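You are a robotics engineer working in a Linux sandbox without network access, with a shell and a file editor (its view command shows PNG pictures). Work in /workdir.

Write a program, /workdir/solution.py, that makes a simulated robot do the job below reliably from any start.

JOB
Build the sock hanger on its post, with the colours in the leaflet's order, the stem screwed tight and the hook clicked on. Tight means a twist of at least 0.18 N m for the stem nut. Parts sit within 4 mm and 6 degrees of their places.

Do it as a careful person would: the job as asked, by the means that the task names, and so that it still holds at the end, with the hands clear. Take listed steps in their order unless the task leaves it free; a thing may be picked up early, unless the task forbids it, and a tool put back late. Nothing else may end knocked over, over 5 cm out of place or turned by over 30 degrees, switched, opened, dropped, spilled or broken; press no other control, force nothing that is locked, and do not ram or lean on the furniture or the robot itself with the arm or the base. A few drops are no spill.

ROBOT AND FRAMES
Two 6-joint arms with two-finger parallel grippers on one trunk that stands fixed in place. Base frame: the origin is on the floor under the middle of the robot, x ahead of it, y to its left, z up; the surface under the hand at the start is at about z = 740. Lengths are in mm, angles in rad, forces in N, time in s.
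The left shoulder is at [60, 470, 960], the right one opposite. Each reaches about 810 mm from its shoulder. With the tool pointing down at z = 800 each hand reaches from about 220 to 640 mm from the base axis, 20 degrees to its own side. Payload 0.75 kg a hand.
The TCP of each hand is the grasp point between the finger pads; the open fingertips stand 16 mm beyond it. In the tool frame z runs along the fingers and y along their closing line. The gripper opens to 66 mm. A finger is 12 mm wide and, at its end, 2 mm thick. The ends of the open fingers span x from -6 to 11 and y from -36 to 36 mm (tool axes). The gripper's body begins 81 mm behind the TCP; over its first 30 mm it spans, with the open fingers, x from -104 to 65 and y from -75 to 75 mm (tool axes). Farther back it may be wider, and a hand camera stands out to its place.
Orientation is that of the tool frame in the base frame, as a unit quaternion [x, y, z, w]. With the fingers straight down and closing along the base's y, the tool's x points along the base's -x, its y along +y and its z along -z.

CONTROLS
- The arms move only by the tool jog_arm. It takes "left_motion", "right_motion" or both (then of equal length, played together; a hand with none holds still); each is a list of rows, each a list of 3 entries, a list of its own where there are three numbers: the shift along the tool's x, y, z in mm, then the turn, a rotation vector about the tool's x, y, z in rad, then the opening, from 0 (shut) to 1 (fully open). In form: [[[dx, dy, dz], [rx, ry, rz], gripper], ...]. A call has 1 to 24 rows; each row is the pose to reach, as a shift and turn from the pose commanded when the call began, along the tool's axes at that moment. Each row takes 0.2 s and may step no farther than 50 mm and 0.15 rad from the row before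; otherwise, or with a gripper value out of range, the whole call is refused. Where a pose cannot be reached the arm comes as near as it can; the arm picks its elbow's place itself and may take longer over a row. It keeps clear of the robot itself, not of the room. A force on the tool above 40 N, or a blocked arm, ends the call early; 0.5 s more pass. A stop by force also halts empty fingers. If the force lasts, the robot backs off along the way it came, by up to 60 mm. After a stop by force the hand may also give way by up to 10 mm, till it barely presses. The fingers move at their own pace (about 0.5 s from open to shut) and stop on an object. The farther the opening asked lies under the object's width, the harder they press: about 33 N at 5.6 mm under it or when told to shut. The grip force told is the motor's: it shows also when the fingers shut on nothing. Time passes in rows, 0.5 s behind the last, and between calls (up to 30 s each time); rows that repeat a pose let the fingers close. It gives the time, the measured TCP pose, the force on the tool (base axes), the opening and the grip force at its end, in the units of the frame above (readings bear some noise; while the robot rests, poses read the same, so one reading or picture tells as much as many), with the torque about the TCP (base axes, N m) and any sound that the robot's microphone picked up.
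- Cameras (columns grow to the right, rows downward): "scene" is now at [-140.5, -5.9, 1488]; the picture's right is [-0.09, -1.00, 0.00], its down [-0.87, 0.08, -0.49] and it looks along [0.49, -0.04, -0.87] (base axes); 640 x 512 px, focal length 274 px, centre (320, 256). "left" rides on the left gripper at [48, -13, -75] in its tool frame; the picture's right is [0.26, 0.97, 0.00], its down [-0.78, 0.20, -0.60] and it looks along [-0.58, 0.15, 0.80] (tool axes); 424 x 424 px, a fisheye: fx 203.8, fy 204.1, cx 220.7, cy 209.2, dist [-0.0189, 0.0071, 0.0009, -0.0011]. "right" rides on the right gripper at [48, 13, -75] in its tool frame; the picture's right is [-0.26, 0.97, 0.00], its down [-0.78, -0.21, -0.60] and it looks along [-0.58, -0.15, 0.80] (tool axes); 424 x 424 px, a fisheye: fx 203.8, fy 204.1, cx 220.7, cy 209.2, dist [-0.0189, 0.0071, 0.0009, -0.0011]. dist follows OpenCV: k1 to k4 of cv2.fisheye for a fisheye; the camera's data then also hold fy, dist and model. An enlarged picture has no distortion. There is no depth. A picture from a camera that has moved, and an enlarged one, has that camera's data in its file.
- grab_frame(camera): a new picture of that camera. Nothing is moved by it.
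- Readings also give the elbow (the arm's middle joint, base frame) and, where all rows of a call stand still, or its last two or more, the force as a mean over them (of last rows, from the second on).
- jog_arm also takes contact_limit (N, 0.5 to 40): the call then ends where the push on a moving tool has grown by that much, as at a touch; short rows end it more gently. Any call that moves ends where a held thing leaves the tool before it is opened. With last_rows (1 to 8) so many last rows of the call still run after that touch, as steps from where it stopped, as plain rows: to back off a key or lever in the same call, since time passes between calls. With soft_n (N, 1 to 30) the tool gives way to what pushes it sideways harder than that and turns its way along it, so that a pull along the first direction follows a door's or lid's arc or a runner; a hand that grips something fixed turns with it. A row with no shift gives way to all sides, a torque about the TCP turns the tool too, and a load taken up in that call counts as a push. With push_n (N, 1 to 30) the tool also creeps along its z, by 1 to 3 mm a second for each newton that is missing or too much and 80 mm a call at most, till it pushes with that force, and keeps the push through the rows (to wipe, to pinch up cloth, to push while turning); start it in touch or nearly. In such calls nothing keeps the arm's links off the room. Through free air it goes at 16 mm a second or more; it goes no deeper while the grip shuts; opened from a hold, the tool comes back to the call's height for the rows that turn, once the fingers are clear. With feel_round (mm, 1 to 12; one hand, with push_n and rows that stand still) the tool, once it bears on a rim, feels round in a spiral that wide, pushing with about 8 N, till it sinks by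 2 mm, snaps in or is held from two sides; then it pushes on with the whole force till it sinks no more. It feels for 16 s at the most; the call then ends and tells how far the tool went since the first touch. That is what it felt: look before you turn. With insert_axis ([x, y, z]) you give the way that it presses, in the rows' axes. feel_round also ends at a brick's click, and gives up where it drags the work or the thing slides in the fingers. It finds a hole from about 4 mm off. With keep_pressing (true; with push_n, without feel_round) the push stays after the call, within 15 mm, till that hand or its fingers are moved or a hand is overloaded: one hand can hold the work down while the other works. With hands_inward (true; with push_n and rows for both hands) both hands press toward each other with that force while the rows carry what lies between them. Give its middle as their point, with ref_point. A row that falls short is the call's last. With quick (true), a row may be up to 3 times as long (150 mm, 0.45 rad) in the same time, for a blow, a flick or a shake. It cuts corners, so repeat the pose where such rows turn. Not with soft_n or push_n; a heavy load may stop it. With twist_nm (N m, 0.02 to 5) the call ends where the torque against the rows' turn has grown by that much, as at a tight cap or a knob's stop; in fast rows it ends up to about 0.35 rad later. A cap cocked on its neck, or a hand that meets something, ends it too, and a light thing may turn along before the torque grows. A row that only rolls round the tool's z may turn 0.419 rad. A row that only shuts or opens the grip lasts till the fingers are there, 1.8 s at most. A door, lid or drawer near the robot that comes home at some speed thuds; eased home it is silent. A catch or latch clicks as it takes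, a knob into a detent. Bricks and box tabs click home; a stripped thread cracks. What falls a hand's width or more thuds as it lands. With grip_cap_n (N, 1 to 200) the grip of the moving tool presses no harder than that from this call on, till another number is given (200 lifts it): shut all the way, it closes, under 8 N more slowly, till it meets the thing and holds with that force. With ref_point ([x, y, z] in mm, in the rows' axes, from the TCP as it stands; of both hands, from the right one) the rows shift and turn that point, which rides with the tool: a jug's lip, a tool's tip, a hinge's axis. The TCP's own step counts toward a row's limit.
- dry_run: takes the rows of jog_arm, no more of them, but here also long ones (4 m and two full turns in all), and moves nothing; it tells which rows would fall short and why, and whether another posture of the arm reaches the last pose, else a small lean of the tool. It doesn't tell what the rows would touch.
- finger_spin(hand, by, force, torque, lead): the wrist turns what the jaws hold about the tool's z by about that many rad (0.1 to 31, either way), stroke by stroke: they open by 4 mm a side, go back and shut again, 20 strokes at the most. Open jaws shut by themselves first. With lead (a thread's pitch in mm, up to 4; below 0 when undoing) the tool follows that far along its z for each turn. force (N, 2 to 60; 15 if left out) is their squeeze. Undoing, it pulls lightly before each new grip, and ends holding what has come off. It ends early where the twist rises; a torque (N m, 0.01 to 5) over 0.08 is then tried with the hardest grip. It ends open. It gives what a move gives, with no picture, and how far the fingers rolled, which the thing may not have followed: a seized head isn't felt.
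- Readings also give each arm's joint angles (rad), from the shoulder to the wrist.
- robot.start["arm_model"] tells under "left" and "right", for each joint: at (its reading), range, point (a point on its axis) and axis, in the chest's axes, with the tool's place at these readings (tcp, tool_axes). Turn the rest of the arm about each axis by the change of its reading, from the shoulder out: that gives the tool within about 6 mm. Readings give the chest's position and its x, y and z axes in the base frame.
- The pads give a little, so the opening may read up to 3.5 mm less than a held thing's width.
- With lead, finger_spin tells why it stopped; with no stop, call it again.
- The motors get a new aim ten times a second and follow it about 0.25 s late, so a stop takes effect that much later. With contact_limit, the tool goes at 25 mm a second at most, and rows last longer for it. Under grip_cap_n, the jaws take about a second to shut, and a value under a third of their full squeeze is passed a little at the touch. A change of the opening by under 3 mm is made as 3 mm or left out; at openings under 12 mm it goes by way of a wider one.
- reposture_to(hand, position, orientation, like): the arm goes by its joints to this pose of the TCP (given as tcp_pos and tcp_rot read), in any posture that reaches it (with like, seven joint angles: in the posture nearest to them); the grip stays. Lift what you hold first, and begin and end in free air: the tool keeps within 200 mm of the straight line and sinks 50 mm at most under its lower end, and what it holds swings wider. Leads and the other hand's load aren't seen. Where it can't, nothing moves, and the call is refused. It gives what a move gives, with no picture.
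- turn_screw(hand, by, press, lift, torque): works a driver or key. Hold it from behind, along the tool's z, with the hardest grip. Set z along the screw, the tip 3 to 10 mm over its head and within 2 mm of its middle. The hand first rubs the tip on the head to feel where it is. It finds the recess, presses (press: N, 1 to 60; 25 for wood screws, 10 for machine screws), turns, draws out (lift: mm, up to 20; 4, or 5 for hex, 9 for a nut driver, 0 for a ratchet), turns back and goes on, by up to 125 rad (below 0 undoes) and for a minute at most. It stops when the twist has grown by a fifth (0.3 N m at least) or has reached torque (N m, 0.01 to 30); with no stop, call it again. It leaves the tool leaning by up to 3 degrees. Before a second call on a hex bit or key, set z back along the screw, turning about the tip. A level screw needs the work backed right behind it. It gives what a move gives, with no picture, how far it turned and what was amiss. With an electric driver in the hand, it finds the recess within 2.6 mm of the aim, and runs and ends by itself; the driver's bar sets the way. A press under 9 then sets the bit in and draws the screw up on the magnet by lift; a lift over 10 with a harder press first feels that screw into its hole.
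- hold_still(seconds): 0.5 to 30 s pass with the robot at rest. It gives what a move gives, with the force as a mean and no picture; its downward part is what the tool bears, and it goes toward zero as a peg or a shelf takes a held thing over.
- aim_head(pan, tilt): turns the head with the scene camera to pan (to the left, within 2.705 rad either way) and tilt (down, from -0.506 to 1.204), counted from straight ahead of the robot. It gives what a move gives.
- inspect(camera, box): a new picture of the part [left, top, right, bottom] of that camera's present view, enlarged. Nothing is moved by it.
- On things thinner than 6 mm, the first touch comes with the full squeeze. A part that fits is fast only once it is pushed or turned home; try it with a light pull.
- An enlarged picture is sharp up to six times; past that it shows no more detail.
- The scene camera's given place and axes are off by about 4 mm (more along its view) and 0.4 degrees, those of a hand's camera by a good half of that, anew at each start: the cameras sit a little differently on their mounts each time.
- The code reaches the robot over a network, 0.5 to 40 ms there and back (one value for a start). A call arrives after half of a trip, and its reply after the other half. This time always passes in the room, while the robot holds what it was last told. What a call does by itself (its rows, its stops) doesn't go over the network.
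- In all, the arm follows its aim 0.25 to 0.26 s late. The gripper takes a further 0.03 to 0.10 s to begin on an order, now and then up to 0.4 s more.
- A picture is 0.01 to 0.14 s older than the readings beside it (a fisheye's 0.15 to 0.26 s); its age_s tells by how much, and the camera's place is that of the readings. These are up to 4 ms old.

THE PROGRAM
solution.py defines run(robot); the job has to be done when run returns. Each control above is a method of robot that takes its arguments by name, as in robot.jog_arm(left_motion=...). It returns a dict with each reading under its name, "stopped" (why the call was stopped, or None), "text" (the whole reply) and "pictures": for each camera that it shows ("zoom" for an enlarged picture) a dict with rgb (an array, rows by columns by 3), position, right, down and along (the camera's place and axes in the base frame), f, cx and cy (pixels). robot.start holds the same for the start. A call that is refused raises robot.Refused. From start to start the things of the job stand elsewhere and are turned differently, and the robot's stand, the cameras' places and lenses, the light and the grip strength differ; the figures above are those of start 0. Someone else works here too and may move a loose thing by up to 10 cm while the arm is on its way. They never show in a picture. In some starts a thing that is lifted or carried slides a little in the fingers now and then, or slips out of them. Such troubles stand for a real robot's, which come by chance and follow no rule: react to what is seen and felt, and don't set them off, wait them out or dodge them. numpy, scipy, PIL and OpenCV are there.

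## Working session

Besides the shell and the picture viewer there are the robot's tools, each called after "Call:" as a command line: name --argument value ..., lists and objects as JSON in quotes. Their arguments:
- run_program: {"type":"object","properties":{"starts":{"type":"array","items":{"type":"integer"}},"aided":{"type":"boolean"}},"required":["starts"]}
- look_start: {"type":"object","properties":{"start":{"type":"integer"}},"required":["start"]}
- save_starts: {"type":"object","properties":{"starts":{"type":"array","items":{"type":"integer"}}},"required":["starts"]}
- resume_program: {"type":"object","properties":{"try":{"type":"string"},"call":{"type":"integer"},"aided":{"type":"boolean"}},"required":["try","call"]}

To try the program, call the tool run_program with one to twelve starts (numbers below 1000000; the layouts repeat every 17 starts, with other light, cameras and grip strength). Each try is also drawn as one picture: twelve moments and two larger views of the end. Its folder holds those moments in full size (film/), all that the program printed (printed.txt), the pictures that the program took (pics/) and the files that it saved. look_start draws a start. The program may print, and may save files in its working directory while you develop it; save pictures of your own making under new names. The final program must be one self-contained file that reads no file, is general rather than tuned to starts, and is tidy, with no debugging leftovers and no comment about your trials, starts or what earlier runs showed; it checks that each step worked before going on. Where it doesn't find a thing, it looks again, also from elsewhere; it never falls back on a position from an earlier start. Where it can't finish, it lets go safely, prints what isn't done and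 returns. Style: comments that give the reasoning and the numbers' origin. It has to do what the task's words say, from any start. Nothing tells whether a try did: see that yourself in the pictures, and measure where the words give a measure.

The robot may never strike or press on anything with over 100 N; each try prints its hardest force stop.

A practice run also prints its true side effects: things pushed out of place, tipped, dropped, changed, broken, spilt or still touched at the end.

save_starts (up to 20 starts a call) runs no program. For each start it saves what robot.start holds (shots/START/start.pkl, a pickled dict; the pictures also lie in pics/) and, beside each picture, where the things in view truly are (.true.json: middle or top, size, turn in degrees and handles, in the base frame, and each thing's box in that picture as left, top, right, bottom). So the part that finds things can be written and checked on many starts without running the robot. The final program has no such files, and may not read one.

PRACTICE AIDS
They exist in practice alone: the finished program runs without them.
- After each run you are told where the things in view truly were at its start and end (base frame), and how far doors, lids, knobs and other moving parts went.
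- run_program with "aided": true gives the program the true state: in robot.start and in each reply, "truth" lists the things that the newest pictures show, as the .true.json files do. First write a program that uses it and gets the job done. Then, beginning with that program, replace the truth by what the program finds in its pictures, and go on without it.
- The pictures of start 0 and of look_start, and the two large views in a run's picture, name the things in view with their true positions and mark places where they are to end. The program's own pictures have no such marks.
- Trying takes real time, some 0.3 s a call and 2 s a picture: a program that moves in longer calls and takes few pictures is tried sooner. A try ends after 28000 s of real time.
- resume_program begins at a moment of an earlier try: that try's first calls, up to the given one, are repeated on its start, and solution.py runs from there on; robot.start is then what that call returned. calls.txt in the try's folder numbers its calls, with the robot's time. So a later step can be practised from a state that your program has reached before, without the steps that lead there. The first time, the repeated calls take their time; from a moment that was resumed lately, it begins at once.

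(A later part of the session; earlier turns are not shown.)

```bash
cd /workdir && cat src/g_grasps.py && cat src/j_job.py
```

```text
# ---------------------------------------------------------------------------
# Choosing grasps
# ---------------------------------------------------------------------------

APPROACH = 55.0               # from here the hand looks at a thing, then goes straight to it
PICK_GAP, RELEASE_GAP = 14.0, 8.0     # by how much the fingers are wider than the thing


class Grasp:
    """The tool's pose in a thing's frame, the thing's width there, and what speaks against it."""

    def __init__(self, T, width, cost, mounts):
        self.T, self.width, self.cost = T, width, cost
        self.mounts = mounts                  # whether the thing may be pushed home by it


def pinches(shape, point, closing, approach, width, leans, spins=(0,), depths=(10,), cost=0.0, mounts=True):
    """Grasps across a point: leaning about the closing line, spun about z, the camera to either side.

    depth is how far beyond the TCP the point lies between the fingers; their tips are at 16.
    """
    grasps = []
    for lean, spin, depth, flip in itertools.product(leans, spins, depths, (1, -1)):
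        axes = np.c_[np.cross(closing, approach), closing, approach] * [flip, flip, 1]
        T = rot_z(spin * DEG) @ pose(axes, point) @ rot_y(flip * lean * DEG) @ shift(-3, 0, -depth)
        grasps.append(Grasp(T, width, cost + 0.05 * (depth - min(depths)), mounts))
    free = gripper_clearance(stack(grasps), width + RELEASE_GAP, [(shape, np.eye(4))]) > 0.5
    return [grasp for grasp, ok in zip(grasps, free) if ok]


def stack(grasps):
    return np.array([grasp.T for grasp in grasps])


def arm_grasps():
    """Over the tenon, where a push does not tip the bar; farther out or flat, only to pass it on."""
    bar, grasps = ARMS["blue"], []
    for x, cost in ((3, 0.0), (10, 0.3), (17, 0.7), (25, 1.2)):
        grasps += pinches(bar, (x, 0, 9), EY, -EZ, 12, range(-50, 56, 5), cost=cost)
    for x, cost in ((96, 0.0), (130, 0.3)):
        grasps += pinches(bar, (x, 0, 7), EY, -EZ, 12, range(-60, 61, 15), cost=cost, mounts=False)
    for x, way in itertools.product((40, 96), (EY, -EY)):
        grasps += pinches(bar, (x, 0, 7), EZ, way, 14, range(-30, 31, 15), depths=(13,), cost=1, mounts=False)
    return grasps


# Nut and hook lie with their x or y upright. A grasp from their upper end can stand them up; by
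# the others they are only laid down anew. Where a part is thin, the tool can also lean sideways.
STANDING_LEANS, OTHER_LEANS = range(35, 71, 5), range(80, 151, 10)


def nut_grasps():
    spins = np.arange(156, 205, 6)
    return (pinches(NUT, (0, 0, 33), EY, -EZ, 2 * NUT_RADIUS, STANDING_LEANS, spins, (7, 11))
            + pinches(NUT, (0, 0, 33), EY, -EZ, 2 * NUT_RADIUS, OTHER_LEANS, spins, (7, 11), mounts=False)
            + pinches(NUT, (0, 0, 8), EY, -EZ, 21.8, range(70, 151, 10), range(144, 217, 6), (12,), 0.7, False)
            + pinches(NUT, (0, 0, 61), EY, -EZ, 7.8, range(40, 131, 10), range(130, 231, 10), (12,), 1, False))


def hook_grasps():
    grasps = []
    for up in (1, -1):
        spins = 90 * up + np.arange(-12, 13, 6)
        grasps += pinches(HOOK, (0, 0, 12), EY, -EZ, 2 * CAP_RADIUS, STANDING_LEANS, spins, (11, 13))
        grasps += pinches(HOOK, (0, 0, 12), EY, -EZ, 2 * CAP_RADIUS, OTHER_LEANS, spins, (11, 13), mounts=False)
        for angle, (leans, depth) in itertools.product(np.arange(50, 281, 15) * DEG, (
                ((-15, 0, 15), 13.5), ((-30, 30), 15), ((-55, -42, 42, 55), 16.5))):
            out = np.array([np.sin(angle), 0, -np.cos(angle)])
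            grasps += pinches(HOOK, LOOP_MIDDLE * EZ + LOOP_RADIUS * out, out, up * EY, 2 * WIRE_RADIUS,
                              leans, depths=(depth,), cost=1.5, mounts=False)
    return grasps


ARM_GRASPS, NUT_GRASPS, HOOK_GRASPS = arm_grasps(), nut_grasps(), hook_grasps()
DISC_GRASPS = pinches(DISC, (0, 0, 13), EY, -EZ, 2 * DISC_BOSS, range(0, 51, 10), range(0, 360, 12))
SCREW_GRASPS = pinches(NUT, (0, 0, 36), EY, -EZ, 2 * NUT_RADIUS, range(20, 56, 5), depths=(9,))


def bearings(point, spins, leans, width=0):
    """Poses in which the fingers, this far apart, bear on a point with the lowest edge of their tips."""
    return [Grasp(tool_at(point, spin * DEG, lean * DEG) @ shift(-8, 0, -16), width, lean / 100, False)
            for spin in spins for lean in leans]


ARM_POKES = bearings([1, 0, BAR_TOP], range(0, 360, 15), range(0, 51, 10))
DISC_POKES = [poke for a in range(0, 360, 45) for poke in bearings(polar(10, a * DEG, DISC_TOP), [a + 180], (10, 30, 50))]
# The fingers pinch the hook's wire, the loop between them, and stand on the shoulder of its cap.
SHOULDER_GRASPS = [grasp for a in (-15, 0, 15, 165, 180, 195)
                   for grasp in bearings(polar(3, a * DEG, CAP_TOP), [a], range(40, 66, 5), 2 * WIRE_RADIUS)]


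def strain(hand, stages):
    """The cost of going through these stages (first axis) of tool poses; infinite if it can't."""
    q = hand.joints_for(stages)
    room = hand.room(stages).min(0)
    smooth = np.abs(np.diff(q, axis=0, prepend=q[:1])).max((0, -1)) < 0.9
    # A nearly straight elbow or wrist has to turn far for a small correction.
    cost = 4 * np.maximum(0.25 - room, 0) + np.maximum(0.6 - q[..., 4].min(0), 0)
    return np.where((room > 0.02) & smooth, cost, np.inf)


def crowding(hand, costs, stages, widths, obstacles):
    """Adds to the finite costs what nearness to obstacles at these stages costs."""
    least = np.where(np.isfinite(costs), 30.0, 0)
    for width, tools in itertools.product(np.unique(widths), stages):
        which = (least > 0.3) & (widths == width)
        if which.any():
            least[which] = np.minimum(least[which], hand_clearance(hand, tools[which], width, obstacles))
    return costs + np.where(least > 0.3, 0.2 * np.maximum(5 - least, 0) + 0.01 * (30 - least), np.inf)


def pick_costs(hand, T, grasps, obstacles):
    """For each grasp, the cost of taking a thing at T and lifting it."""
    tools = T @ stack(grasps)
    stages = np.array([tools @ shift(z=-APPROACH), tools, shift(z=30) @ tools])
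    costs = strain(hand, stages) + [grasp.cost for grasp in grasps]
    widths = np.array([grasp.width + PICK_GAP for grasp in grasps])
    # A fingertip may brush the table: the soft arm gives way by a few millimetres at 2 N.
    obstacles = [(shape, shift(z=-4 * (shape is FURNITURE)) @ at) for shape, at in obstacles]
    return crowding(hand, costs, stages[1::-1], widths, obstacles)


class Seat:
    """Where a part belongs. Each way is a list of the part's poses on its way in, up to its release."""

    def __init__(self, T, ways, handicaps, mouth, references):
        self.T, self.ways, self.handicaps = T, T @ np.array(ways), np.array(handicaps, float)
        self.mouth = mouth                    # how high the part stands when it rests on the rim
        self.references = references          # the things that show the cameras where the seat is

    def costs(self, hand, grasps, obstacles, slack=-0.3):
        """By way and grasp, the cost of mounting the part and drawing the hand back.

        To save time, a way is left out unless it promises to come within slack of the grasp's best.
        """
        tools = np.swapaxes(self.ways, 0, 1)[:, :, None] @ stack(grasps)
        stages = np.concatenate([tools, tools[-1:] @ shift(z=-25)])
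        hopes = self.handicaps[:, None] + [grasp.cost if grasp.mounts else np.inf for grasp in grasps]
        possible = np.isfinite(hopes) & (hand.room(tools[0]) > 0)
        hopes[~possible] = np.inf
        hopes[possible] += strain(hand, stages[:, possible])
        costs, each = np.full(hopes.shape, np.inf), np.arange(len(grasps))
        widths = np.array([grasp.width + RELEASE_GAP for grasp in grasps])
        for way in np.argsort(hopes, 0):
            hope = np.where(hopes[way, each] < costs.min(0) + slack, hopes[way, each], np.inf)
            costs[way, each] = crowding(hand, hope, stages[:, way, each][[-2, -1, 1]], widths, obstacles)
        return costs


HANDOVER_GAP = 16.0           # the least that the two grippers stay apart


def plan_handover(world, giver, gives, give_costs, take_costs, obstacles):
    """The cheapest way to pass a peg arm to the other hand: (cost, give, take, the arm's pose, approach)."""
    taker, edge = world.other(giver), world.hub.T[0, 3] - TABLE_FRONT
    give_costs = give_costs + [10.0 * (grasp.mounts and len(gives) > 1) for grasp in gives]
    best = [np.argsort(costs)[:min(60, np.isfinite(costs).sum())] for costs in (give_costs, take_costs)]
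    if not len(best[0]) or not len(best[1]):
        return None
    gives, takes = [gives[k] for k in best[0]], [ARM_GRASPS[k] for k in best[1]]
    offered, taken = stack(gives), stack(takes)
    backs = np.array([np.eye(4)] + [shift(*APPROACH * unit([x, 0, -1])) for x in (0, 1, -1)])
    apart = np.array([gripper_clearance(taken[:, None] @ backs, takes[0].width + PICK_GAP, [(gripper_shape(24), T)])
                      for T in offered])
    # The taker comes straight on where it can, else aslant from the side away from the giver.
    back = 1 + np.argmax(apart[..., 1:] - [0, 4, 4], -1)
    apart = np.minimum(apart[..., 0], np.take_along_axis(apart, back[..., None], -1)[..., 0])
    pairs = np.add.outer(give_costs[best[0]], take_costs[best[1]])
    pairs += np.where(apart > HANDOVER_GAP, 0.05 * (30 - apart) + 0.3 * (back > 1), np.inf)
    # They meet above the hanger, well beyond the table's edge, with the thing as upright as may be.
    choices = list(itertools.product(edge + np.array([30, 85, 140]), (-80, 0, 80), range(0, 360, 15),
                                     (0, 25, -25), (0, 45, -45, 90, -90)))
    x, y, yaw, pitch, roll = np.array(choices, float).T
    meetings = rot_z(yaw * DEG) @ rot_y(pitch * DEG) @ rot_x(roll * DEG)
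    meetings[:, :3, 3] = np.c_[x, y, 0 * x + 985] - meetings[:, :3, :3] @ offered[:, :3, 3].mean(0) / 2
    ease = [np.array([strain(hand, meetings @ np.array([T, T @ shift(z=-APPROACH)])[:, None]) for T in tools])
            for hand, tools in ((giver, offered), (taker, taken))]
    total = pairs[..., None] + ease[0][:, None] + ease[1] + (np.abs(pitch) + np.abs(roll)) / 60 + 2 * (x < edge + 60)
    for k in np.argsort(total, None)[:60]:
        i, j, m = np.unravel_index(k, total.shape)
        if not np.isfinite(total[i, j, m]):
            break
        tools = meetings[m] @ offered[i], meetings[m] @ taken[j]
        if taker.room(tools[1] @ backs[back[i, j]]) > 0 and all(
                hand_clearance(hand, T[None], 30, obstacles + arm_bodies(mate, U, 24))[0] > HANDOVER_GAP - 2
                for hand, T, mate, U in ((giver, tools[0], taker, tools[1]), (taker, tools[1], giver, tools[0]))):
            return total[i, j, m], gives[i], takes[j], meetings[m], backs[back[i, j]]
    return None


def cornered(corner, tilt, inset, z):
    """A peg arm's pose in its seat's frame, tipped both ways so that one corner of its tenon is lowest.

    corner gives the signs of its x and y. It lies inset from both walls, and z above the hub's top.
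    """
    x, y = corner
    place = shift(x * (SOCKET_HALF - inset), y * (SOCKET_HALF - inset), z)
    return place @ rot_y(x * tilt) @ rot_x(-y * tilt) @ shift(-x * BAR_HALF, -y * BAR_HALF, TENON)


def socket(world, angle):
    """The pose of a peg arm that is seated at this heading."""
    return world.hub.T @ rot_z(angle) @ shift(SOCKET_RADIUS)


def arm_seat(world, angle, obstacles):
    """The tenon has 0.5 mm of play and no chamfer, and the arm is placed to about 1 mm.

    So it goes in corner first: that corner dips into the socket 4 mm clear of the walls (1.8 mm
    deep at 12 degrees), is drawn into the socket's corner, and is set upright against both walls.
    Fingers that would meet the hub's boss let go with the tenon half in.
    """
    ways, handicaps = [], []
    for corner, tilt, proud in itertools.product(itertools.product((-1, 1), repeat=2), (12, 8), (0, 10)):
        inset = tilt / 4 + 1
        ways.append([cornered(corner, share * tilt * DEG, *place) for share, place in (
            (1, (inset, 14)), (1, (inset, 3)), (1, (inset, -8)), (1, (-4, -8)), (0, (-4, -7)), (0, (-1, -12)))]
            + [shift(z=proud)])
        handicaps.append(0.1 * proud + 0.2 * (12 - tilt) + 0.1 * corner[0])
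    T, skin = socket(world, angle), ARMS["blue"].skin
    tips = clearance(apply(T @ np.array(ways), skin[skin[:, 0] > 50]), 0, obstacles, 8).min(1)
    return Seat(T, ways, handicaps + 0.25 * (tips.max() - tips), TENON, [world.hub])


def peg_seat(world, level, top, proud, references):
    """A seat on a round peg that reaches from level to top above the hub; the part may be turned any way.

    It slides on by itself until it stands proud by so much.
    """
    mouth = top - level
    ways = [[rot_z(spin) @ shift(z=z) for z in (mouth + 12, mouth + 3, mouth - 9, proud)] for spin in ALL_ROUND]
    return Seat(world.hub.T @ shift(z=level), ways, 0 * ALL_ROUND, mouth, references)


# ---------------------------------------------------------------------------
# The job, and getting over mishaps
# ---------------------------------------------------------------------------

MISHAPS = (Trouble, ValueError, IndexError, cv2.error)    # a picture without the thing can upset a fit


def regroup(world, keep=True):
    """After a mishap: get both hands clear of the work, and keep or set down what they still hold."""
    world.link.call("hold_still", seconds=1)
    for hand in world.hands:
        if hand.load and hand.shut_on(hand.grasp.width) and not hand.load.mounted:
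            hand.follow(hand.line(raised(hand, hand.at, 25), 8))
        else:
            let_go(hand)
    for hand in world.hands:
        if hand.load is None:
            world.park(hand)
    for hand in world.hands:
        if hand.load and not keep:
            set_aside(world, hand)
            world.park(hand)


def persist(world, step, *arguments):
    """Do a step, and after a mishap take it up again from the state that things are then in.

    After every second mishap the part is set down, to be looked at and taken afresh.
    """
    for mishaps in range(6):
        try:
            for hand in world.hands:
                hand.leave()
            if mishaps:
                regroup(world, keep=mishaps % 2 == 1)
            return step(world, *arguments)
        except MISHAPS as trouble:
            say('TROUBLE', trouble, '' if isinstance(trouble, Trouble) else traceback.format_exc()); snap(world, 'trouble')  # DEV
            if mishaps == 5:
                raise
            print(f"Trying again, since {trouble}.")


def mount(world, thing, seat, finish):
    """Bring a part into its seat, unless it is there already, and finish it off."""
    hand = world.hands[0]
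    fallen = sighting(world, thing, head_views(world)) if thing.mounted else None
    if fallen is not None:
        thing.T, thing.mounted = fallen, False
    if not thing.mounted:
        hand = fetch(world, thing, seat)
        world.link.heard = ""
        insert(world, hand, seat)
    finish(world, hand, thing, seat)
    snap(world, thing.name + ' done')  # DEV


def pair_off(world, colour, angle):
    """Both arms of a colour, each with the socket that it is the easier to bring to.

    The one nearer the hub goes first, since it may stand in the other's way.
    """
    arms = [arm for arm in world.arms if arm.shape is ARMS[colour]]
    for arm in arms:
        if arm.T is None:
            find(world, arm)
    arms.sort(key=lambda arm: norm(apply(arm.T, BAR_END / 2 * EX) - world.hub.T[:3, 3]))
    seats = [arm_seat(world, angle + turn, world.standing(*arms)) for turn in (0, np.pi)]

    def cost(order):
        plans = [plan_for(world, arm, seat) for arm, seat in zip(arms, order)]
        return sum(plan.cost if plan else 100 for plan in plans)

    return zip(arms, min((seats, seats[::-1]), key=cost))


def top_parts(world):
    """Disc, nut and hook in the leaflet's order, each with its seat and what finishes it off."""
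    hub, disc, nut, level = world.hub, world.disc, world.nut, BOSS_TOP + DISC_TOP
    return [(disc, peg_seat(world, BOSS_TOP, STUD_TOP, 0, [hub, *world.arms]), press_home),
            (nut, peg_seat(world, level, STUD_TOP, THREAD, [disc, hub]), screw_tight),
            (world.hook, peg_seat(world, level + NUT_COLLAR, level + NUT_TOP, 2, [nut, disc]), click_on)]


def build(world, done):
    colours = persist(world, survey)
    snap(world, 'surveyed', colours=colours)  # DEV
    for thing, seat, _ in top_parts(world):
        persist(world, clear_away, thing, seat)
    for arm, goal in rack_moves(world, colours):
        persist(world, drag_rack, arm, goal)
    for colour, angle in colours:
        for arm, seat in persist(world, pair_off, colour, angle):
            persist(world, mount, arm, seat, press_home)
            done.append(arm)
    for thing, seat, finish in top_parts(world):
        persist(world, mount, thing, seat, finish)
        done.append(thing)


def withdraw(world):
    """Set down whatever is still held, and take both hands away."""
    if any(hand.load for hand in world.hands):
        regroup(world, keep=False)
    for hand in world.hands:
        world.park(hand)


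def run(robot):
    robot = Counted(robot)  # DEV
    world, done = World(robot), []
    WORLD.append(world)  # DEV
    for step, arguments in ((build, [done]), (functools.partial(persist, step=withdraw), [])):
        try:
            step(world, *arguments)
        except MISHAPS as trouble:
            print(f"Giving up, since {trouble}.")
    missing = [thing.name for thing in world.parts if thing not in done]
    print("Not done: " + ", ".join(missing) if missing else "The sock hanger is built.")
    say('END', missing); save()  # DEV
```

```bash
cd /workdir && cat src/h_handling.py
```

```text
# ---------------------------------------------------------------------------
# Picking up, passing from hand to hand, letting go
# ---------------------------------------------------------------------------

class Plan:
    """Which hand picks a thing up by which grasp, and where it lays it down if it cannot mount it so."""

    def __init__(self, cost, hand, grasp, spot=None):
        self.cost, self.hand, self.grasp, self.spot = cost, hand, grasp, spot


def plan_for(world, thing, seat, coming=()):
    """The cheapest plan that brings a thing into a hand that can mount it; None if there is none.

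    coming are obstacles that are not there yet. Only a peg arm is long enough to change hands;
    if once is not enough, it is taken as it best can be, and passed to and fro.
    """
    obstacles, grasps = world.standing(thing) + list(coming), thing.grasps
    picks = {hand: pick_costs(hand, thing.T, grasps, obstacles) for hand in world.hands}
    mounts = {hand: seat.costs(hand, grasps, obstacles).min(0) for hand in world.hands}

    def cheapest(costs):
        return [Plan(costs(hand).min(), hand, grasps[costs(hand).argmin()])
                for hand in world.hands if np.isfinite(costs(hand)).any()]

    plans = cheapest(lambda hand: picks[hand] + mounts[hand])
    if not plans and thing in world.arms:
        for hand in world.hands:
            found = plan_handover(world, hand, grasps, picks[hand], mounts[world.other(hand)], obstacles)
            plans += [Plan(found[0] + 2, hand, found[1])] if found else []
        plans = plans or cheapest(lambda hand: picks[hand] + 20)
    return min(plans, key=lambda plan: plan.cost, default=None)


def free_spots(world, obstacles):
    """Places on the table with room for a part, clear of the star and the table's edges, and that room."""
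    grid = np.array(list(itertools.product(np.arange(90 - TABLE_FRONT, 200, 25),
                                           np.arange(90 - TABLE_SIDE, TABLE_SIDE - 89, 25), [0])))
    spots = grid[np.linalg.norm(grid, axis=1) > STAR_RADIUS + 75] + [*world.hub.T[:2, 3], TABLE + 12]
    room = clearance(spots[:, None], 0, obstacles[1:], 130)
    return spots[room > 70], room[room > 70]


def laid_flat(thing, T):
    """T moved so that the thing's middle is at x = y = 0, and it hangs a millimetre above the table."""
    centre = apply(T, middle(thing.shape))
    return shift(-centre[0], -centre[1], TABLE + 1 - apply(T, thing.shape.corners)[:, 2].min()) @ T


def plan_relay(world, thing, seat, coming=()):
    """The plan to lay a thing on a free spot from where the same hand can later take it to its seat.

    Failing that, a spot where it is at least easy to pick up again will do.
    """
    now, plans = world.standing(thing), []
    later, centre = now + list(coming), apply(thing.T, middle(thing.shape))
    flat, (spots, room) = laid_flat(thing, thing.T), free_spots(world, later)
    for hand in world.hands:
        picks = pick_costs(hand, thing.T, thing.grasps, now)
        best = np.argsort(picks)[:min(60, np.isfinite(picks).sum())]
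        if not len(best):
            continue
        mounts = seat.costs(hand, thing.grasps, later).min(0)
        able = np.isfinite(mounts)
        # A lying part is best taken from its upper end, so that end should point at the shoulder.
        out = spots - shoulder(hand.side)
        offs = np.array([0] if thing.shape is DISC else [0, 30, -30, 60, -60, 90, -90]) * DEG
        turns = heading(out)[:, None] + offs - heading(centre - shoulder(hand.side) if thing.shape is DISC
                                                       else -thing.T[:3, 2])
        effort = (np.linalg.norm(spots - centre, axis=1) / 600 + (130 - room) / 40)[:, None]
        effort = effort + np.abs(offs) / 2 + np.abs(wrap(turns)) / 4
        tried = 0
        for i, j in zip(*np.unravel_index(np.argsort(effort, None), effort.shape)):
            T = shift(*spots[i, :2]) @ rot_z(turns[i, j]) @ flat
            lays = picks[best] + pick_costs(hand, T, [thing.grasps[k] for k in best], now)
            if np.isfinite(lays).any():
                again = pick_costs(hand, T, thing.grasps, later)
                cost = lays.min() + effort[i, j] + 2 * min((again + mounts)[able].min(initial=np.inf), again.min() + 5)
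                plans.append(Plan(cost, hand, thing.grasps[best[lays.argmin()]], spot=T))
                tried += 1
                if tried >= 12 and min(plan.cost for plan in plans) < 10 or tried == 60:
                    break
    return min(plans, key=lambda plan: plan.cost, default=None)


def middle(shape):
    return (shape.corners.min(0) + shape.corners.max(0)) / 2


def sight(world, hand, thing, T, front, mm, deg):
    """Go to the pose front and find a thing that is thought to be at T. Returns its pose or None.

    It may be off by mm along the base's axes and by deg about its own. One picture tells the
    distance badly, so the hand also looks from beside, on its way there.
    """
    mate, marks = world.other(hand), apply(T, thing.shape.corners)
    steps = np.array(list(itertools.product((25, 0, -25, -50), (55, -55, 35, -35), (10, -10, -45))))
    asides = front @ np.array([shift(*step) for step in steps])
    costs = strain(hand, asides[None]) + np.linalg.norm(asides[:, :3, 3] - hand.at[:3, 3], axis=1) / 300
    costs += (55 - np.abs(steps[:, 1])) / 20
    costs += [3 * gripper_shape(round(hand.opening)).blocks(hand.eye[:3, 3], apply(inv(aside), marks), 2).mean()
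              for aside in asides]
    costs[hand_clearance(hand, asides, hand.opening, world.standing() + world.bodies(mate)) < 15] = np.inf
    views = []
    for tool in [asides[costs.argmin()], front] if np.isfinite(costs).any() else [front]:
        world.go(hand, tool)
        views.insert(0, hand.look(marks, 20))
    if len(views) == 1:                                   # then its known height has to tell the distance
        mm = np.multiply(mm, [1, 1, 0.1])
    cov = spread(mm, 0) + spread(0, deg, T @ shift(*middle(thing.shape)), T[:3, 3])
    fit = locate(thing.shape, T, cov, views, world.standing(thing)[1:] + [mate.gripper], 2.5 * np.max(mm))
    for view in views: note('sight', view=pack(view), T=fit.T, guess=T, name=thing.name)  # DEV
    say('sight', thing.name, len(views), '%.2f' % fit.score, fmt(gap(T, fit.T)))  # DEV
    return fit.T if fit.score > FOUND else None


def close_on(hand, thing, T, grasp):
    """Go straight to the grasp of a thing at T, and shut the fingers on it."""
    target = T @ grasp.T
    hand.follow(hand.line(target, 12))
    hand.settle(target, 1.0, 2)
    # The fingers draw the thing into their middle plane and square to their faces.
    slip = gap(inv(grasp.T), inv(hand.at) @ T)
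    pinch = nudged(inv(grasp.T), slip * [1, 0, 1, 0, 0, 0])
    hand.grip(0)
    say('close', hand.name, 'width %.1f' % hand.width, fmt(slip))  # DEV
    if not hand.shut_on(grasp.width):
        hand.grip(grasp.width + PICK_GAP)
        hand.back_off(APPROACH)
        return None
    return pinch


def seize(world, thing, planner):
    """Grip a thing by the planner's plan, made anew if the thing is not where it was. Returns the hand."""
    for _ in range(6):
        if thing.T is None:
            find(world, thing)
        plan, planned = planner(), thing.T
        if plan is None:
            raise Trouble(f"no hand can get at the {thing.name}")
        hand, grasp = plan.hand, plan.grasp
        say('plan', thing.name, hand.name, gname(grasp), '%.1f' % plan.cost, '' if plan.spot is None else plan.spot[:2, 3])  # DEV
        hand.opening = grasp.width + PICK_GAP
        # What lies on the table may lie partly on the board, and so aslant. A round part's spin is no matter.
        turns = [1, 1, 4] if thing.racked else [5, 5, 0.01 if thing.shape in (DISC, NUT) else 5]
        T = sight(world, hand, thing, planned, planned @ grasp.T @ shift(z=-APPROACH), [6, 6, 3], turns)
        if T is None:
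            find(world, thing)
            continue
        world.move(thing, T)
        moved = gap(planned @ grasp.T, T @ grasp.T)
        if (norm(moved[:3]) > 15 or norm(moved[3:]) > 12 * DEG
                or np.isinf(pick_costs(hand, T, [grasp], world.standing(thing))[0])):
            continue
        hand.follow(hand.line(T @ grasp.T @ shift(z=-25), 15))
        thing.held = close_on(hand, thing, T, grasp)
        if thing.held is not None:
            thing.plan = plan
            return hand
    raise Trouble(f"the {thing.name} could not be gripped")


def comes_along(hand, spots, before, was):
    """How much better a surface's spots suit having moved with the hand than having stayed (-2 to 2).

    before is a picture of them, taken with the tool at was.
    """
    moved = apply(hand.at @ inv(was), spots)
    after = hand.look(np.vstack([spots, moved]), 4)
    shown = np.ones(len(spots), bool)
    for view, tool in ((before, was), (after, hand.at)):
        shown &= view.inside(view.project(spots))
        for shape, T in view.hiders + [(hand.load.shape, tool @ hand.load.held)]:
            shown &= ~shape.blocks(apply(inv(T), view.camera[:3, 3]), apply(inv(T), spots), 3)
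    if shown.sum() < 50:
        return -2.0
    lights = [sample(view.smooth.mean(2), view.project(P[shown])[None])[0]
              for view, P in ((before, spots), (after, spots), (after, moved))]
    stayed, carried = np.corrcoef(np.log(np.array(lights) + 10))[0, 1:]
    say('  rack', shown.sum(), '%.2f %.2f' % (stayed, carried), hand.told('force'))  # DEV
    return carried - stayed


def draw_out(world, hand, T, pieces):
    """Draw the load, a peg arm at T, so far out of its rack that it can no longer jam.

    Its droop takes up all the play, and a cocked tenon lifts the rack. So it is set upright first.
    If the rack comes along all the same, it is lowered, and the tenon is leant another way.
    """
    top = list(itertools.product(np.arange(-16, 17, 1.5), np.arange(-22, 22, 1.5), [-1.5]))
    spots = np.vstack([apply(piece.T, top) for piece in pieces])
    for roll, pitch in ((0, 0), (1.5, 0), (-1.5, 0), (0, -1.5), (0, 1.5)):
        was, before = hand.at, hand.look(spots, 4)
        upright = T @ rot_x(roll * DEG) @ rot_y(pitch * DEG - DROOP) @ inv(hand.load.held)
        hand.follow(np.vstack([hand.line(upright, 3), hand.line(shift(z=14) @ upright, 5, upright)]))
        if comes_along(hand, spots, before, was) < (0 if roll or pitch else -0.3):
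            return
        hand.follow(hand.line(was, 4))
    hand.load.T = T
    let_go(hand)
    raise Trouble("a peg arm sticks in its rack")


def pick(world, thing, planner):
    hand = seize(world, thing, planner)
    T, start = thing.T, hand.at
    hand.load, hand.grasp, thing.T = thing, thing.plan.grasp, None
    pieces = [piece for piece in world.racks if piece.T is not None and norm(gap(piece.T, T)[:3]) < 100]
    if thing in world.arms and any(norm(gap(piece.T, T)[:3]) < 12 for piece in pieces):
        draw_out(world, hand, T, pieces)
    if thing.racked:
        thing.racked, thing.rests = False, LOOSE_ARM_RESTS
    hand.follow(hand.line(shift(z=32 + start[2, 3] - hand.at[2, 3]) @ hand.at, 8))


def let_go(hand):
    """Open the fingers a little, so that they stay clear of the neighbours, and draw them back."""
    hand.grip(min(hand.width + 1.5 + RELEASE_GAP, FULL_OPENING))
    hand.load = None
    hand.back_off(APPROACH)


def hand_over(world, giver, seat):
    """Pass a peg arm to the other hand: by a grasp that can mount it or, failing that, by any.

    The giver holds it at a meeting place; the other hand looks at it there and takes it.
    """
    taker, thing, obstacles = world.other(giver), giver.load, world.standing()
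    for costs in (seat.costs(taker, ARM_GRASPS, obstacles).min(0),
                  np.array([grasp.cost + 2 * grasp.mounts for grasp in ARM_GRASPS])):
        found = plan_handover(world, giver, [giver.grasp], np.zeros(1), costs, obstacles)
        if found:
            break
    else:
        raise Trouble(f"the other hand cannot take the {thing.name}")
    take, meeting, back = found[2:]
    say('pass', taker.name, gname(take), '%.1f' % found[0])  # DEV
    world.go(giver, meeting @ giver.grasp.T)
    for _ in range(3):
        T = giver.at @ thing.held
        taker.opening = take.width + PICK_GAP
        T = sight(world, taker, thing, T, T @ take.T @ back, 4, 2.5)
        if T is None:
            continue
        taker.follow(taker.line(T @ take.T @ nudged(np.eye(4), 0.5 * gap(np.eye(4), back)), 15))
        held = close_on(taker, thing, T, take)
        if held is not None:
            taker.load, taker.grasp, thing.held = thing, take, held
            return let_go(giver)
    raise Trouble(f"the {thing.name} could not be passed from hand to hand")


def lay_down(world, hand, T):
    """Set the load down at T, which is a millimetre above the table."""
    thing = hand.load
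    target = T @ inv(thing.held)
    world.go(hand, shift(z=30) @ target)
    hand.follow(hand.line(shift(z=-1.5) @ target, 6))
    thing.T = shift(z=-1) @ T
    let_go(hand)


def set_aside(world, hand):
    """Lay the load on a near free spot, as nearly in a way that it can rest as the hand is able."""
    thing, width, obstacles = hand.load, hand.grasp.width, world.standing()
    spots, room = free_spots(world, obstacles)
    efforts = np.linalg.norm(spots - hand.at[:3, 3], axis=1) / 300 + (130 - room) / 40
    places = [(shift(*spots[k, :2]) @ rot_z(turn), efforts[k]) for k in np.argsort(efforts)[:90] for turn in ALL_ROUND[::3]]
    poses = np.array([laid_flat(thing, rot_y(np.pi - lean * DEG) @ rot_z(spin) @ thing.held)
                      for lean in range(0, 71, 5) for spin in ALL_ROUND])
    poses = poses[apply(poses @ inv(thing.held), gripper_shape(round(width + PICK_GAP)).corners)[..., 2].min(1) > TABLE - 3]
    level = (poses[:, 2, :3] @ np.array([rest[2, :3] for rest, _ in thing.rests]).T).max(1)
    for T in poses[np.argsort(-level)[:60:3]]:
        tools = [Grasp(place @ T @ inv(thing.held), width, effort, False) for place, effort in places]
        costs = pick_costs(hand, np.eye(4), tools, obstacles)
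        if np.isfinite(costs).any():
            return lay_down(world, hand, tools[costs.argmin()].T @ thing.held)
    raise Trouble(f"there is no place to set the {thing.name} down")


def fetch(world, thing, seat):
    """Bring a thing into a hand that can mount it, passing it on or laying it down anew if need be."""
    for _ in range(8):
        hand = world.holder(thing)
        if hand is None:
            pick(world, thing, lambda: plan_for(world, thing, seat) or plan_relay(world, thing, seat))
        elif np.isfinite(seat.costs(hand, [hand.grasp], world.standing())).any():
            return hand
        elif thing in world.arms:
            hand_over(world, hand, seat)
        elif thing.plan.spot is not None:
            lay_down(world, hand, thing.plan.spot)
        else:
            set_aside(world, hand)
    raise Trouble(f"the {thing.name} cannot be taken so that it can be mounted")


def clear_away(world, thing, seat):
    """Move a loose part that would be hard to get at under or beside the finished star."""
    star = [(ARMS["blue"], socket(world, k * 45 * DEG)) for k in range(8)]
    if world.holder(thing):
        set_aside(world, world.holder(thing))
    if thing.T is None:
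        find(world, thing)
    away = norm((apply(thing.T, middle(thing.shape)) - seat.T[:3, 3])[:2])
    if away < STAR_RADIUS + 130:
        later = plan_for(world, thing, seat, star) if away > STAR_RADIUS + 40 else None
        if (later is None or later.cost > 1.5) and plan_relay(world, thing, seat, star):
            pick(world, thing, lambda: plan_relay(world, thing, seat, star))
            lay_down(world, thing.plan.hand, thing.plan.spot)


def rack_moves(world, colours):
    """For each rack that stands in the way of the star: one of its middle arms, and where that has to go.

    A seated arm's pegs must pass the rack, and the arms of later colours that are still in it. The
    rack goes 40 mm and 20 degrees at most, and so stays within its place (5 cm, 30 degrees).
    """
    moves, skin = [], ARMS["blue"].skin
    for arm in world.arms:
        rack = world.rack_at(arm.T)
        arms = [thing for thing in rack if thing in world.arms]
        centre = np.mean([apply(thing.T, middle(RACK)) for thing in arms], 0)
        if arm is not min(arms, key=lambda thing: norm(thing.T[:3, 3] - centre)):
            continue

        def room(shifts):
            """By shift of the rack, how far the star stays from it; more than 14 mm is of no use."""
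            least, present = np.full(len(shifts), 14.0), rack
            for colour, angle in colours:
                present = [thing for thing in present if thing.shape is not ARMS[colour]]
                star = np.vstack([apply(socket(world, angle + turn), skin[skin[:, 0] > 50]) for turn in (0, np.pi)])
                least = np.minimum(least, clearance(apply(inv(shifts), star), 0, [(t.shape, t.T) for t in present], 14))
            return least

        if room(np.eye(4)[None])[0] < 6:
            steps = np.array([step for step in itertools.product(range(-40, 41, 5), range(-40, 41, 5), range(-20, 21, 5))
                              if np.hypot(*step[:2]) <= 40])
            shifts = np.array([nudged(np.eye(4), np.array([x, y, 0, 0, 0, turn * DEG]), centre) for x, y, turn in steps])
            body = apply(shifts, np.vstack([apply(thing.T, thing.shape.skin[::3]) for thing in rack]))
            free = np.minimum(clearance(body, 0, world.standing(*rack)[1:], 8),
                              body[..., 0].min(1) - (world.hub.T[0, 3] - TABLE_FRONT))
            gains = room(shifts) + 2 * free - np.linalg.norm(steps * [1, 1, 2], axis=1) / 10
            say('rack', arm.name, room(np.eye(4)[None]), steps[gains.argmax()], room(shifts[[gains.argmax()]]), free[gains.argmax()])  # DEV
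            moves.append((arm, shifts[gains.argmax()] @ arm.T))
    return moves


def drag_rack(world, arm, goal):
    """Grip an arm over its tenon, and draw its rack along by it until the arm stands at goal."""
    def planner():
        grasps, plans = [grasp for grasp in ARM_GRASPS if grasp.mounts], []
        for hand in world.hands:
            costs = pick_costs(hand, arm.T, grasps, world.standing(arm))
            costs += pick_costs(hand, goal, grasps, world.standing(*world.rack_at(arm.T)))
            plans += [Plan(costs.min(), hand, grasps[costs.argmin()])] if np.isfinite(costs).any() else []
        return min(plans, key=lambda plan: plan.cost, default=None)

    hand = seize(world, arm, planner)
    press(hand, hand.at, nudged(hand.at, gap(arm.T, goal) * [1, 1, 0, 0, 0, 1], arm.T[:3, 3]))
    dragged = nudged(arm.T, gap(arm.T, hand.at @ arm.held) * [1, 1, 0, 0, 0, 1])
    hand.relax()
    world.move(arm, dragged)
    let_go(hand)
    seen = sight(world, hand, arm, dragged, hand.at, [6, 6, 3], [1, 1, 4])
    say('dragged', fmt(gap(goal, dragged)), seen is not None and fmt(gap(goal, seen)))  # DEV
    if seen is not None:
        world.move(arm, seen)
    if seen is None or norm(gap(goal, seen)[:2]) > 9:
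        raise Trouble("the rack has not gone along")


# ---------------------------------------------------------------------------
# Measuring a held part against its seat, with the idle hand as a second eye
# ---------------------------------------------------------------------------

def watch(world, hand, thing, parts, tools):
    """Bring the idle hand to where it sees a thing from the side, as it and the tool take these poses."""
    idle = world.other(hand)
    marks = apply(parts[0], thing.shape.skin[np.linalg.norm(thing.shape.skin, axis=1) < 26])
    spot = marks.mean(0)
    # The spot lies straight ahead of the camera, so the idle hand's own fingers do not hide it.
    choices = np.array(list(itertools.product(range(0, 360, 15), (15, 25, 35, 45), (200, 240, 290), (0, 90, -90))))
    around, above, far, roll = choices.T
    poses = shift(*spot) @ rot_z(around * DEG) @ rot_y((90 + above) * DEG) @ rot_z(roll * DEG)
    poses[:, :3, 3] -= poses[:, :3, 2] * far[:, None] + poses[:, :3, :3] @ idle.eye[:3, 3]
    costs = strain(idle, poses[None]) + far / 200 + above / 60
    costs += np.abs(poses[:, :3, 2] @ unit(spot - apply(tools[0], hand.eye[:3, 3])))
    if thing.shape in ARMS.values():          # a bar shows its pitch from the side only
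        costs += 1.5 * np.abs(poses[:, :3, 2] @ parts[0][:3, 0])
    working = [body for T in tools for body in arm_bodies(hand, T, hand.width)]
    obstacles = world.standing() + working + [(thing.shape, T) for T in parts]
    best = np.nonzero(np.isfinite(costs))[0]
    best = best[hand_clearance(idle, poses[best], idle.width, obstacles) > 22]
    for k in best:
        eye = apply(poses[k], idle.eye[:3, 3])
        costs[k] += 4 * np.any([shape.blocks(apply(inv(T), eye), apply(inv(T), marks))
                                for shape, T in world.standing(thing)[1:] + working[:1]], 0).mean()
        if thing.shape.colour == "white":     # it hardly shows against the leaflet or the bright room
            behind = eye + (marks - eye) * (eye[2] - TABLE) / np.maximum(eye[2] - marks[:, 2:], 1)
            sheet = inv(world.leaflet.T)
            costs[k] += 2 * (LEAFLET.blocks(apply(sheet, eye), apply(sheet, behind), 15)
                             | (np.abs(behind[:, 1]) > TABLE_SIDE)).mean()
    if not take_post(world, idle, list(zip(costs[best], poses[best]))):
        raise Trouble(f"there is no place from which to watch the {thing.name}")


def take_post(world, idle, posts):
    """Go to the best of these (cost, pose) that can be reached; next time, one that looks another way is better."""
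    for tries in (5, 12) if posts else ():
        for _, post in sorted(posts, key=lambda p: p[0] + np.abs(idle.joints_for(p[1]) - idle.joints).max() / 4)[:tries]:
            idle.leave()
            path = world.route(idle, post)
            if path is not None:
                say('watch %.0f %.0f' % (heading(post[:3, 2]) / DEG % 360, np.arcsin(-post[2, 2]) / DEG))  # DEV
                idle.follow(path)
                idle.posts = [(cost + 4 * max(0.0, 1 - angle_between(T[:3, 2], post[:3, 2]) / (60 * DEG)), T)
                              for cost, T in posts]
                return True
        world.park(idle)
    return False


# The unknown nudges: of the working hand, the watching hand, the part, and the watcher at its former post.
WORKER, WATCHER, PART, FORMER = np.eye(4)


def fit_to_seat(world, hand, thing, seat, views, part):
    """Find from two (view, nudge) where the hands and a part truly are, as counted from its seat.

    A part in the fingers can slide along them and tip about their closing line; one that was let
    go in its seat may stand too high. Returns how well the second view made out the part (0 if it
    did not find the seat), the part's pose as the hands count it so far, and both hands' nudges.
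    """
    idle, held, centre, base = world.other(hand), thing is hand.load, seat.T[:3, 3], seat.references[0]
    own, mate, placed = hand.gripper, idle.gripper, spread(3, 1.2)
    play = (spread([2, 0.7, 2], [0.7, 3, 0.7], hand.at @ shift(z=10), centre) if held
            else spread([0.7, 0.7, 4], [1, 2, 2], part, centre))
    start = np.zeros((4, 6))
    for view, mix in views:
        hiders = world.standing(thing, base)[1:] + [own, mate, (thing.shape, part)]
        seen = locate(base.shape, base.T, placed, [view], hiders, 8, 2)
        start -= np.outer(mix, gap(shift(*centre), seen.T @ inv(base.T) @ shift(*centre))) * (seen.score > FAINT)
    references = [(ref.shape, ref.T, np.zeros(4)) for ref in seat.references]
    hiders = [(*own, WORKER), (*mate, WATCHER)]
    hiders += [(*body, np.zeros(4)) for body in world.standing(thing, *seat.references)[1:]]
    shapes = [thing.shape] + ([GLARING_ARMS[thing.shape.colour]] if thing in world.arms else [])
    x, shares, counts = max((adjust([(shape, part, PART + held * WORKER)] + references, hiders, views,
                                    [placed, placed, play, placed], centre, start, (16, 8, 4, 2, 1.2))
                             for shape in shapes), key=lambda fit: fit[1][0, 1])
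    pooled = (shares * counts)[1:].sum(0) / (counts[1:].sum(0) + 5)
    for view, mix in views:  # DEV
        note('measure', view=pack(view), x=x, held=held, part=part, centre=centre, name=thing.name, k=mix.argmax(), own=own[1], mate=mate[1], widths=(hand.width, idle.width), things=[(t.name, t.T) for t in world.things if t is not thing], refs=[r.name for r in seat.references])  # DEV
    say('measure' + '2' * int(views[0][1][3]), np.r_[shares[0], pooled], np.r_[counts[0], counts[1:].sum(0)].astype(int), 'tool', fmt(x[0]), 'part', fmt(x[2]))  # DEV
    return shares[0, 1] * (pooled[1] > FAINT), nudged(part, x[2], centre), x[:2]


def slid_load(world, hand, view):
    """The pose that suits a picture best, for a load that may have slid or tipped far in the fingers."""
    thing, pinch = hand.load, hand.at @ shift(z=10)
    hiders = world.standing()[1:] + [hand.gripper]
    guesses = pinch @ rot_y(np.arange(-36, 37, 12) * DEG) @ shift(z=-10) @ thing.held
    fit = max((locate(thing.shape, T, spread([6, 2, 6], [1, 6, 1], pinch, T[:3, 3]), [view], hiders, 16, 2)
               for T in guesses), key=lambda fit: fit.score * min(fit.points, 60))
    slip = gap(thing.held, inv(hand.at) @ fit.T)
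    say('slid', '%.2f' % fit.score, fit.points, fmt(slip))  # DEV
    return hand.at @ nudged(thing.held, slip * [1, 0, 1, 0, 1, 0])


def measure(world, hand, thing, seat, two_sides=False):
    """Fit a part to its seat, from other posts too if need be. Returns whether that worked.

    One side view tells the distance badly, and the working hand's own camera may see too little
    of the seat past its fingers to make up for that. Where it matters, two side views do.
    """
    idle, held, base, former = world.other(hand), thing is hand.load, seat.references[0], None
    skin, top = thing.shape.skin, base.shape.skin[base.shape.skin[:, 2] > -1]
    if thing in world.arms:                               # its inner end is enough, and shows larger
        skin = skin[np.linalg.norm(skin, axis=1) < 45]
    for posts_left in range(2 + two_sides, -1, -1):
        world.link.call("hold_still", seconds=0.5)        # the pictures are up to 0.26 s old
        part = hand.at @ thing.held if held else thing.T
        points = np.vstack([apply(part, skin), apply(base.T, top)])
        side = idle.look(points, 6)
        views = [(former, FORMER) if former else (hand.look(points, 6), WORKER), (side, WATCHER)]
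        score, part, nudges = fit_to_seat(world, hand, thing, seat, views, part)
        if held and score < FOUND + 0.05:
            slid = fit_to_seat(world, hand, thing, seat, views, slid_load(world, hand, side))
            if slid[0] > max(score, FOUND):
                score, part, nudges = slid
        if score > (FAINT if thing.shape.colour == "white" else FOUND):
            if held:
                thing.held = inv(hand.at) @ part
            else:
                thing.T = part
            for eye, nudge in zip((hand, idle), nudges):
                eye.fix = nudged(eye.fix, nudge, seat.T[:3, 3])
            if former or not two_sides:
                return True
            former = side
        if not posts_left or not take_post(world, idle, idle.posts):
            break
    return former is not None
```

```bash
cd /workdir && ls | head -80; grep -h TRY runs/032*/say.txt 2>/dev/null | grep -v "TRY old" || ls -d */ | head -30
```

```text
dev
pics
runs
shots
solution.py
src
start0
view_all.py
 272 TRY b1 left [3,9/-5t] 4 (  1.3   5.3   3.9|  2  -2  -5) (  3.4   3.6  -2.0|  8  -6   1) (  1.2  -0.1  -3.8| 19  -9   2) (  1.6  -1.5 -10.8|-16  19  -1) (  1.2  -1.2 -19.0|  1   1   4) OK (  1.0  -0.4 -19.5|  0   2   4) 1.4
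 299 TRY b2 left [3,9/-5t] 4 (  5.7   3.5  -0.8|-16  12  -1) (  4.3   4.5  -3.4| -3   3   8) (  1.2   0.1  -4.7| 20  -8  -0) (  1.0  -1.5  -9.7| -0   6  -3) (  1.0  -1.1 -16.8|  7  -4   2) OK (  2.3  -0.2 -17.1|  7  -4   3) -0.9
 360 TRY b1 left [3,9/-5t] 12 (  4.2   4.5   3.1|-11  -9   1) (  3.8   3.7  -1.9| -6  -6   8) ( -2.2  -1.6  -2.6| 17  17  -4) ( -2.7  -1.8  -3.7|-11  -9   0) ( -2.5  -1.3 -11.5|  8   7   6) OK (  0.7   0.5 -13.2|  6   7   5) 3.7
 460 TRY b2 left [3,9/-5t] 12 (  3.7   3.8   2.6| -0   1   3) (  2.6   3.1  -5.2|  0   0   3) ( -4.2  -3.6  -5.8| 15  15  -3) ( -4.4  -2.7  -4.0| -9  -6  -0) ( -3.5  -1.6 -10.0| -9  -7   1) OK ( -3.5   0.5 -17.5| -9  -7   1) -4.9
 541 TRY b1 left [3,9/-5t] 8 (-19.3  25.2  -9.2| -2   2   1) (-22.2  27.9 -30.0| 11 -12  -1) (-44.0  24.5 -53.4| 13  -9   4) (-56.5  10.6 -58.5| 18 -17  -3) (-58.4   7.9 -66.1|-12  11   5) OK (-67.4   8.3 -64.5|-13  11   4) -15.5
 640 TRY b1 left [3,9/-5t] 4 (  4.8   3.7   0.5|-22  16  -2) (  4.4   2.8  -2.4| 12  -9   4) (  1.9  -0.2  -3.8| 20  -9   2) (  2.2  -1.5  -5.3|-16  19  -1) (  2.1  -1.3 -11.8|  5  -3   3) OK (  1.5  -0.1 -11.9|  6  -3   3) -0.2
 680 TRY b2 left [3,9/-5t] 4 (  5.3   2.9   1.0|-21  15  -2) (  4.8   3.3  -1.9| 14 -12   1) (  1.0   0.2  -2.4| 19  -7   0) (  1.0  -0.4  -2.4|-14  18  -2) (  1.2  -0.4  -9.5| -7   9   4) OK (  0.4   0.3 -10.8| -3   6   3) 0.4
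 741 TRY b1 left [3,9/-5t] 12 (  4.0   3.5   3.0|  5   4  -7) (  1.9   2.6  -1.7| -8  -8   6) ( -1.4  -1.3  -1.2| 18  18  -4) ( -2.5  -3.9   0.8|-12 -10   5) ( -2.5  -4.0   0.7| -5  -2  10) FAIL ( -1.8  -3.2   0.6| -4  -2  10) 0.3
 765 TRY b2 left [3,9/-5t] 12 (  3.7   3.8   3.0|-11  -9   0) (  3.2   3.2  -1.7| -2  -2   6) ( -3.0  -9.5  -0.1| 11  11   0) ( -4.7 -14.8   1.2|-14 -12   4) ( -4.4 -15.3   1.1|  2   3  11) FAIL ( -4.9 -14.7   0.8|  2   3  12) -0.9
 830 TRY b1 left [3,9/-5t] 8 (  4.7   3.4   4.6|-12  14   0) (  2.5   4.3  -1.6|-11  13   2) ( -0.1  -1.2  -2.3| -8  15   2) ( -0.5  -1.6  -4.5| -8  10   2) (  0.2  -0.8 -11.0| -7   8   1) OK ( -0.9   0.1 -14.2| -3   4   2) 1.0
 854 TRY b2 left [3,9/-5t] 8 (  4.0   3.8   2.7|-12  15  -2) (  4.2   3.3  -1.4|  1   0   6) (  0.9  -0.3  -3.9| 16 -10   4) (  0.3  -0.7  -6.7|-14  17  -1) (  0.3  -0.6 -13.5| -4   5   2) OK ( -1.0   0.1 -17.7| -4   5   3) 1.3
1152 TRY b1 right [3,9/-5t] 0 (  3.2   4.7   3.4|  3  -0  -5) (  4.4   3.7  -2.6| -9   7   4) (  2.9   2.2  -2.8| 19  -9   5) (  2.9  -2.1  -9.9|-16  18  -2) (  4.2  -2.0 -21.0| -5   6   3) OK (  4.2  -1.2 -20.9| -4   6   4) -0.5
1245 TRY b2 right [3,9/-5t] 0 (  4.1   4.1   3.4| 15 -11  -0) (  6.4   4.4  -0.5|  4  -4   9) (  2.4  -0.8  -0.4| 18  -7   7) (  4.0  -3.2  -9.7|-17  19  -4) (  4.6  -2.0 -17.2| -4   6   4) OK (  0.2  -0.3 -16.3| -3   6   4) 2.2
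1305 TRY b1 right [3,9/-5t] 8 (  3.7   4.0   2.6|  5   5  -5) (  3.8   3.6  -1.7| -1  -0   9) ( -1.6  -1.8  -3.2| 17  17  -5) ( -2.4  -2.5  -4.9|-10  -8   1) ( -2.1  -2.0 -13.2|  9   9   4) OK ( -7.2  -0.5 -14.9|  8   9   4) 1.0
1388 TRY b2 right [3,9/-5t] 8 (  4.4   3.9   2.1| 13  12  -6) (  2.4   2.5  -5.5| -2  -2   1) ( -6.0  -4.2  -7.7| 14  15  -3) ( -9.2  -1.9  -7.4|-12  -8   2) ( -9.6  -0.5  -9.3|  2   5   9) OK ( -8.1   1.3 -13.6|  2   4   8) 1.8
1497 TRY b1 right [3,9/-5t] 12 (  4.9   3.5   3.2|-11  14  -1) (  4.4   4.2  -1.6|-10  11   5) (  0.7  -1.1  -3.2| -4  10   0) (  0.3  -1.2  -7.3|-14  15   1) ( -0.7  -0.1 -16.3| -6   8   4) OK ( -0.3   0.2 -15.9| -5   7   1) 0.5
1524 TRY b2 right [3,9/-5t] 12 (  3.9   3.5   2.7| 15 -18  -3) (  3.8   3.2  -1.6| -1   3   3) (  0.5  -0.2  -3.9| -3  12  -2) (  0.3  -0.6  -7.6|-15  19  -0) ( -0.1  -0.4 -15.5| -7  10   3) OK ( -0.4   0.0 -15.0| -8   9   2) 0.9
 202 TRY b1 left [3,9/-40t] 4 (  3.6   3.7   3.1|  0  -1  -7) (  3.0   3.8  -1.9| -6   3   8) (  1.4  -0.3  -4.1| 16  -7   1) (  1.8  -2.0  -6.6| -5   8   5) (  1.7  -1.5 -14.3|  3  -2   5) OK (  1.4  -0.1 -16.1|  1  -1   4) -2.0
 228 TRY b2 left [3,9/-40t] 4 (  4.6   4.1   3.2| -2   1  -2) (  4.7   3.4  -2.4|  4  -4   7) (  1.5   0.7  -4.9| 12  -3   3) (  1.2  -1.1  -8.6| -2   6   4) (  1.5  -0.8 -14.8|  6  -6   5) OK (  1.6  -0.1 -15.0|  5  -4   3) -1.3
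 290 TRY b1 left [3,9/-40t] 8 (  3.9   3.9   3.1| 15 -17  -6) (  3.7   3.8  -1.5| -8   8   6) (  0.8  -1.4  -4.2|  9  -7   5) (  0.6  -3.0  -6.2|  2   3  -7) (  1.1  -2.2 -13.1| -6   6   7) OK ( -1.6  -0.1 -12.2| -4   7   6) -3.9
 330 TRY b2 left [3,9/-40t] 8 (  4.1   3.5   2.2| -8   9   3) (  4.0   3.7  -1.6| -1  -0   6) (  1.6  -0.7  -3.4| -1   9   2) (  0.8  -2.0  -5.1|  5  -0  -6) (  1.0  -1.5 -14.3| -5   7   5) OK ( -0.4   0.4 -16.3| -4   6   4) -1.6
 395 TRY b1 left [3,9/-40t] 12 (  3.8   3.5   2.5|  9   7  -7) (  3.4   3.5  -1.6| -9  -9   7) ( -0.9  -1.6  -0.9| 18  17  -8) ( -1.5  -2.1   0.4| -9  -7   3) ( -1.1  -1.4  -5.8| -1   0   5) OK ( -0.3   0.4  -7.8| -4  -4   5) 0.5
 421 TRY b2 left [3,9/-40t] 12 (  3.9   4.1   2.6|  7   6  -2) (  3.8   3.0  -1.7| -4  -3   7) (  1.1 -11.4  -0.1| 11  10  -3) (  3.0 -19.6   0.8|-12 -11   6) (  3.8 -20.7   1.0| -6  -3  11) FAIL (  3.6 -20.3   0.6| -5  -1  10) 0.1
 716 TRY b1 right [3,9/+0t] 0 (  4.1   3.6   2.7|  6  -6   0) (  4.3   3.4  -1.7| -2   2   9) (  0.6  -0.6  -2.6| 12  -4   1) (  0.5  -1.4  -5.2| -1   4   0) (  0.9  -1.0 -13.4|  1   2   4) OK (  0.8   0.5 -14.0|  0   2   4) -0.2
 739 TRY b2 right [3,9/+0t] 0 (  3.8   4.2   2.8| -8   7  -1) (  3.5   4.0  -1.8|  4  -4   4) (  0.7  -0.5  -1.5| 11  -2   1) (  0.3  -1.1  -2.5|  5  -0  -1) (  0.4  -0.1  -8.6| -2   5   4) OK (  0.6   0.5  -9.2| -2   5   4) -0.7
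 815 TRY b1 right [3,9/+0t] 4 (  4.5   4.6   2.4|-14 -15  -2) (  4.6   4.6  -2.6| 10  11  -0) (  0.8  -1.1  -4.7| 19  22   5) ( -0.3  -2.2  -6.6|-10  -9  -2) (  0.5  -2.0 -14.9|  2   1   4) OK (  0.4   0.1 -14.9|  1   3   3) 0.5
 842 TRY b2 right [3,9/+0t] 4 (  3.9   3.6   3.3| 12  13  -0) (  4.9   4.3  -2.1|  8   9   4) ( -0.3  -1.6  -2.8| 20  25   5) ( -1.4  -2.5  -2.5| -5  -5   1) ( -0.9  -2.2 -11.2|  1   3   3) OK ( -0.0  -0.1 -11.5|  1   2   3) 0.2
 900 TRY b1 right [3,9/+0t] 12 (  5.0   3.3   3.0|  2  -5  -0) (  4.3   3.9  -1.4| -0   1   7) (  0.5   0.1  -2.6| -3  13   1) ( -0.1  -0.3  -5.5|  6  -4  -4) ( -0.2   0.3 -13.8| -1   3   4) OK ( -0.4  -0.1 -14.0| -0   2   4) 0.2
 929 TRY b2 right [3,9/+0t] 12 (  4.0   3.0   3.6| -4   7   1) (  2.9   4.4  -1.8| -6   8   5) (  0.1  -0.1  -2.3| -8  20   4) ( -0.2  -0.9  -4.3| 12  -8  -0) ( -0.3  -0.8 -11.9| -1   3   4) OK ( -0.0  -0.3 -12.0| -1   2   4) -0.0
```

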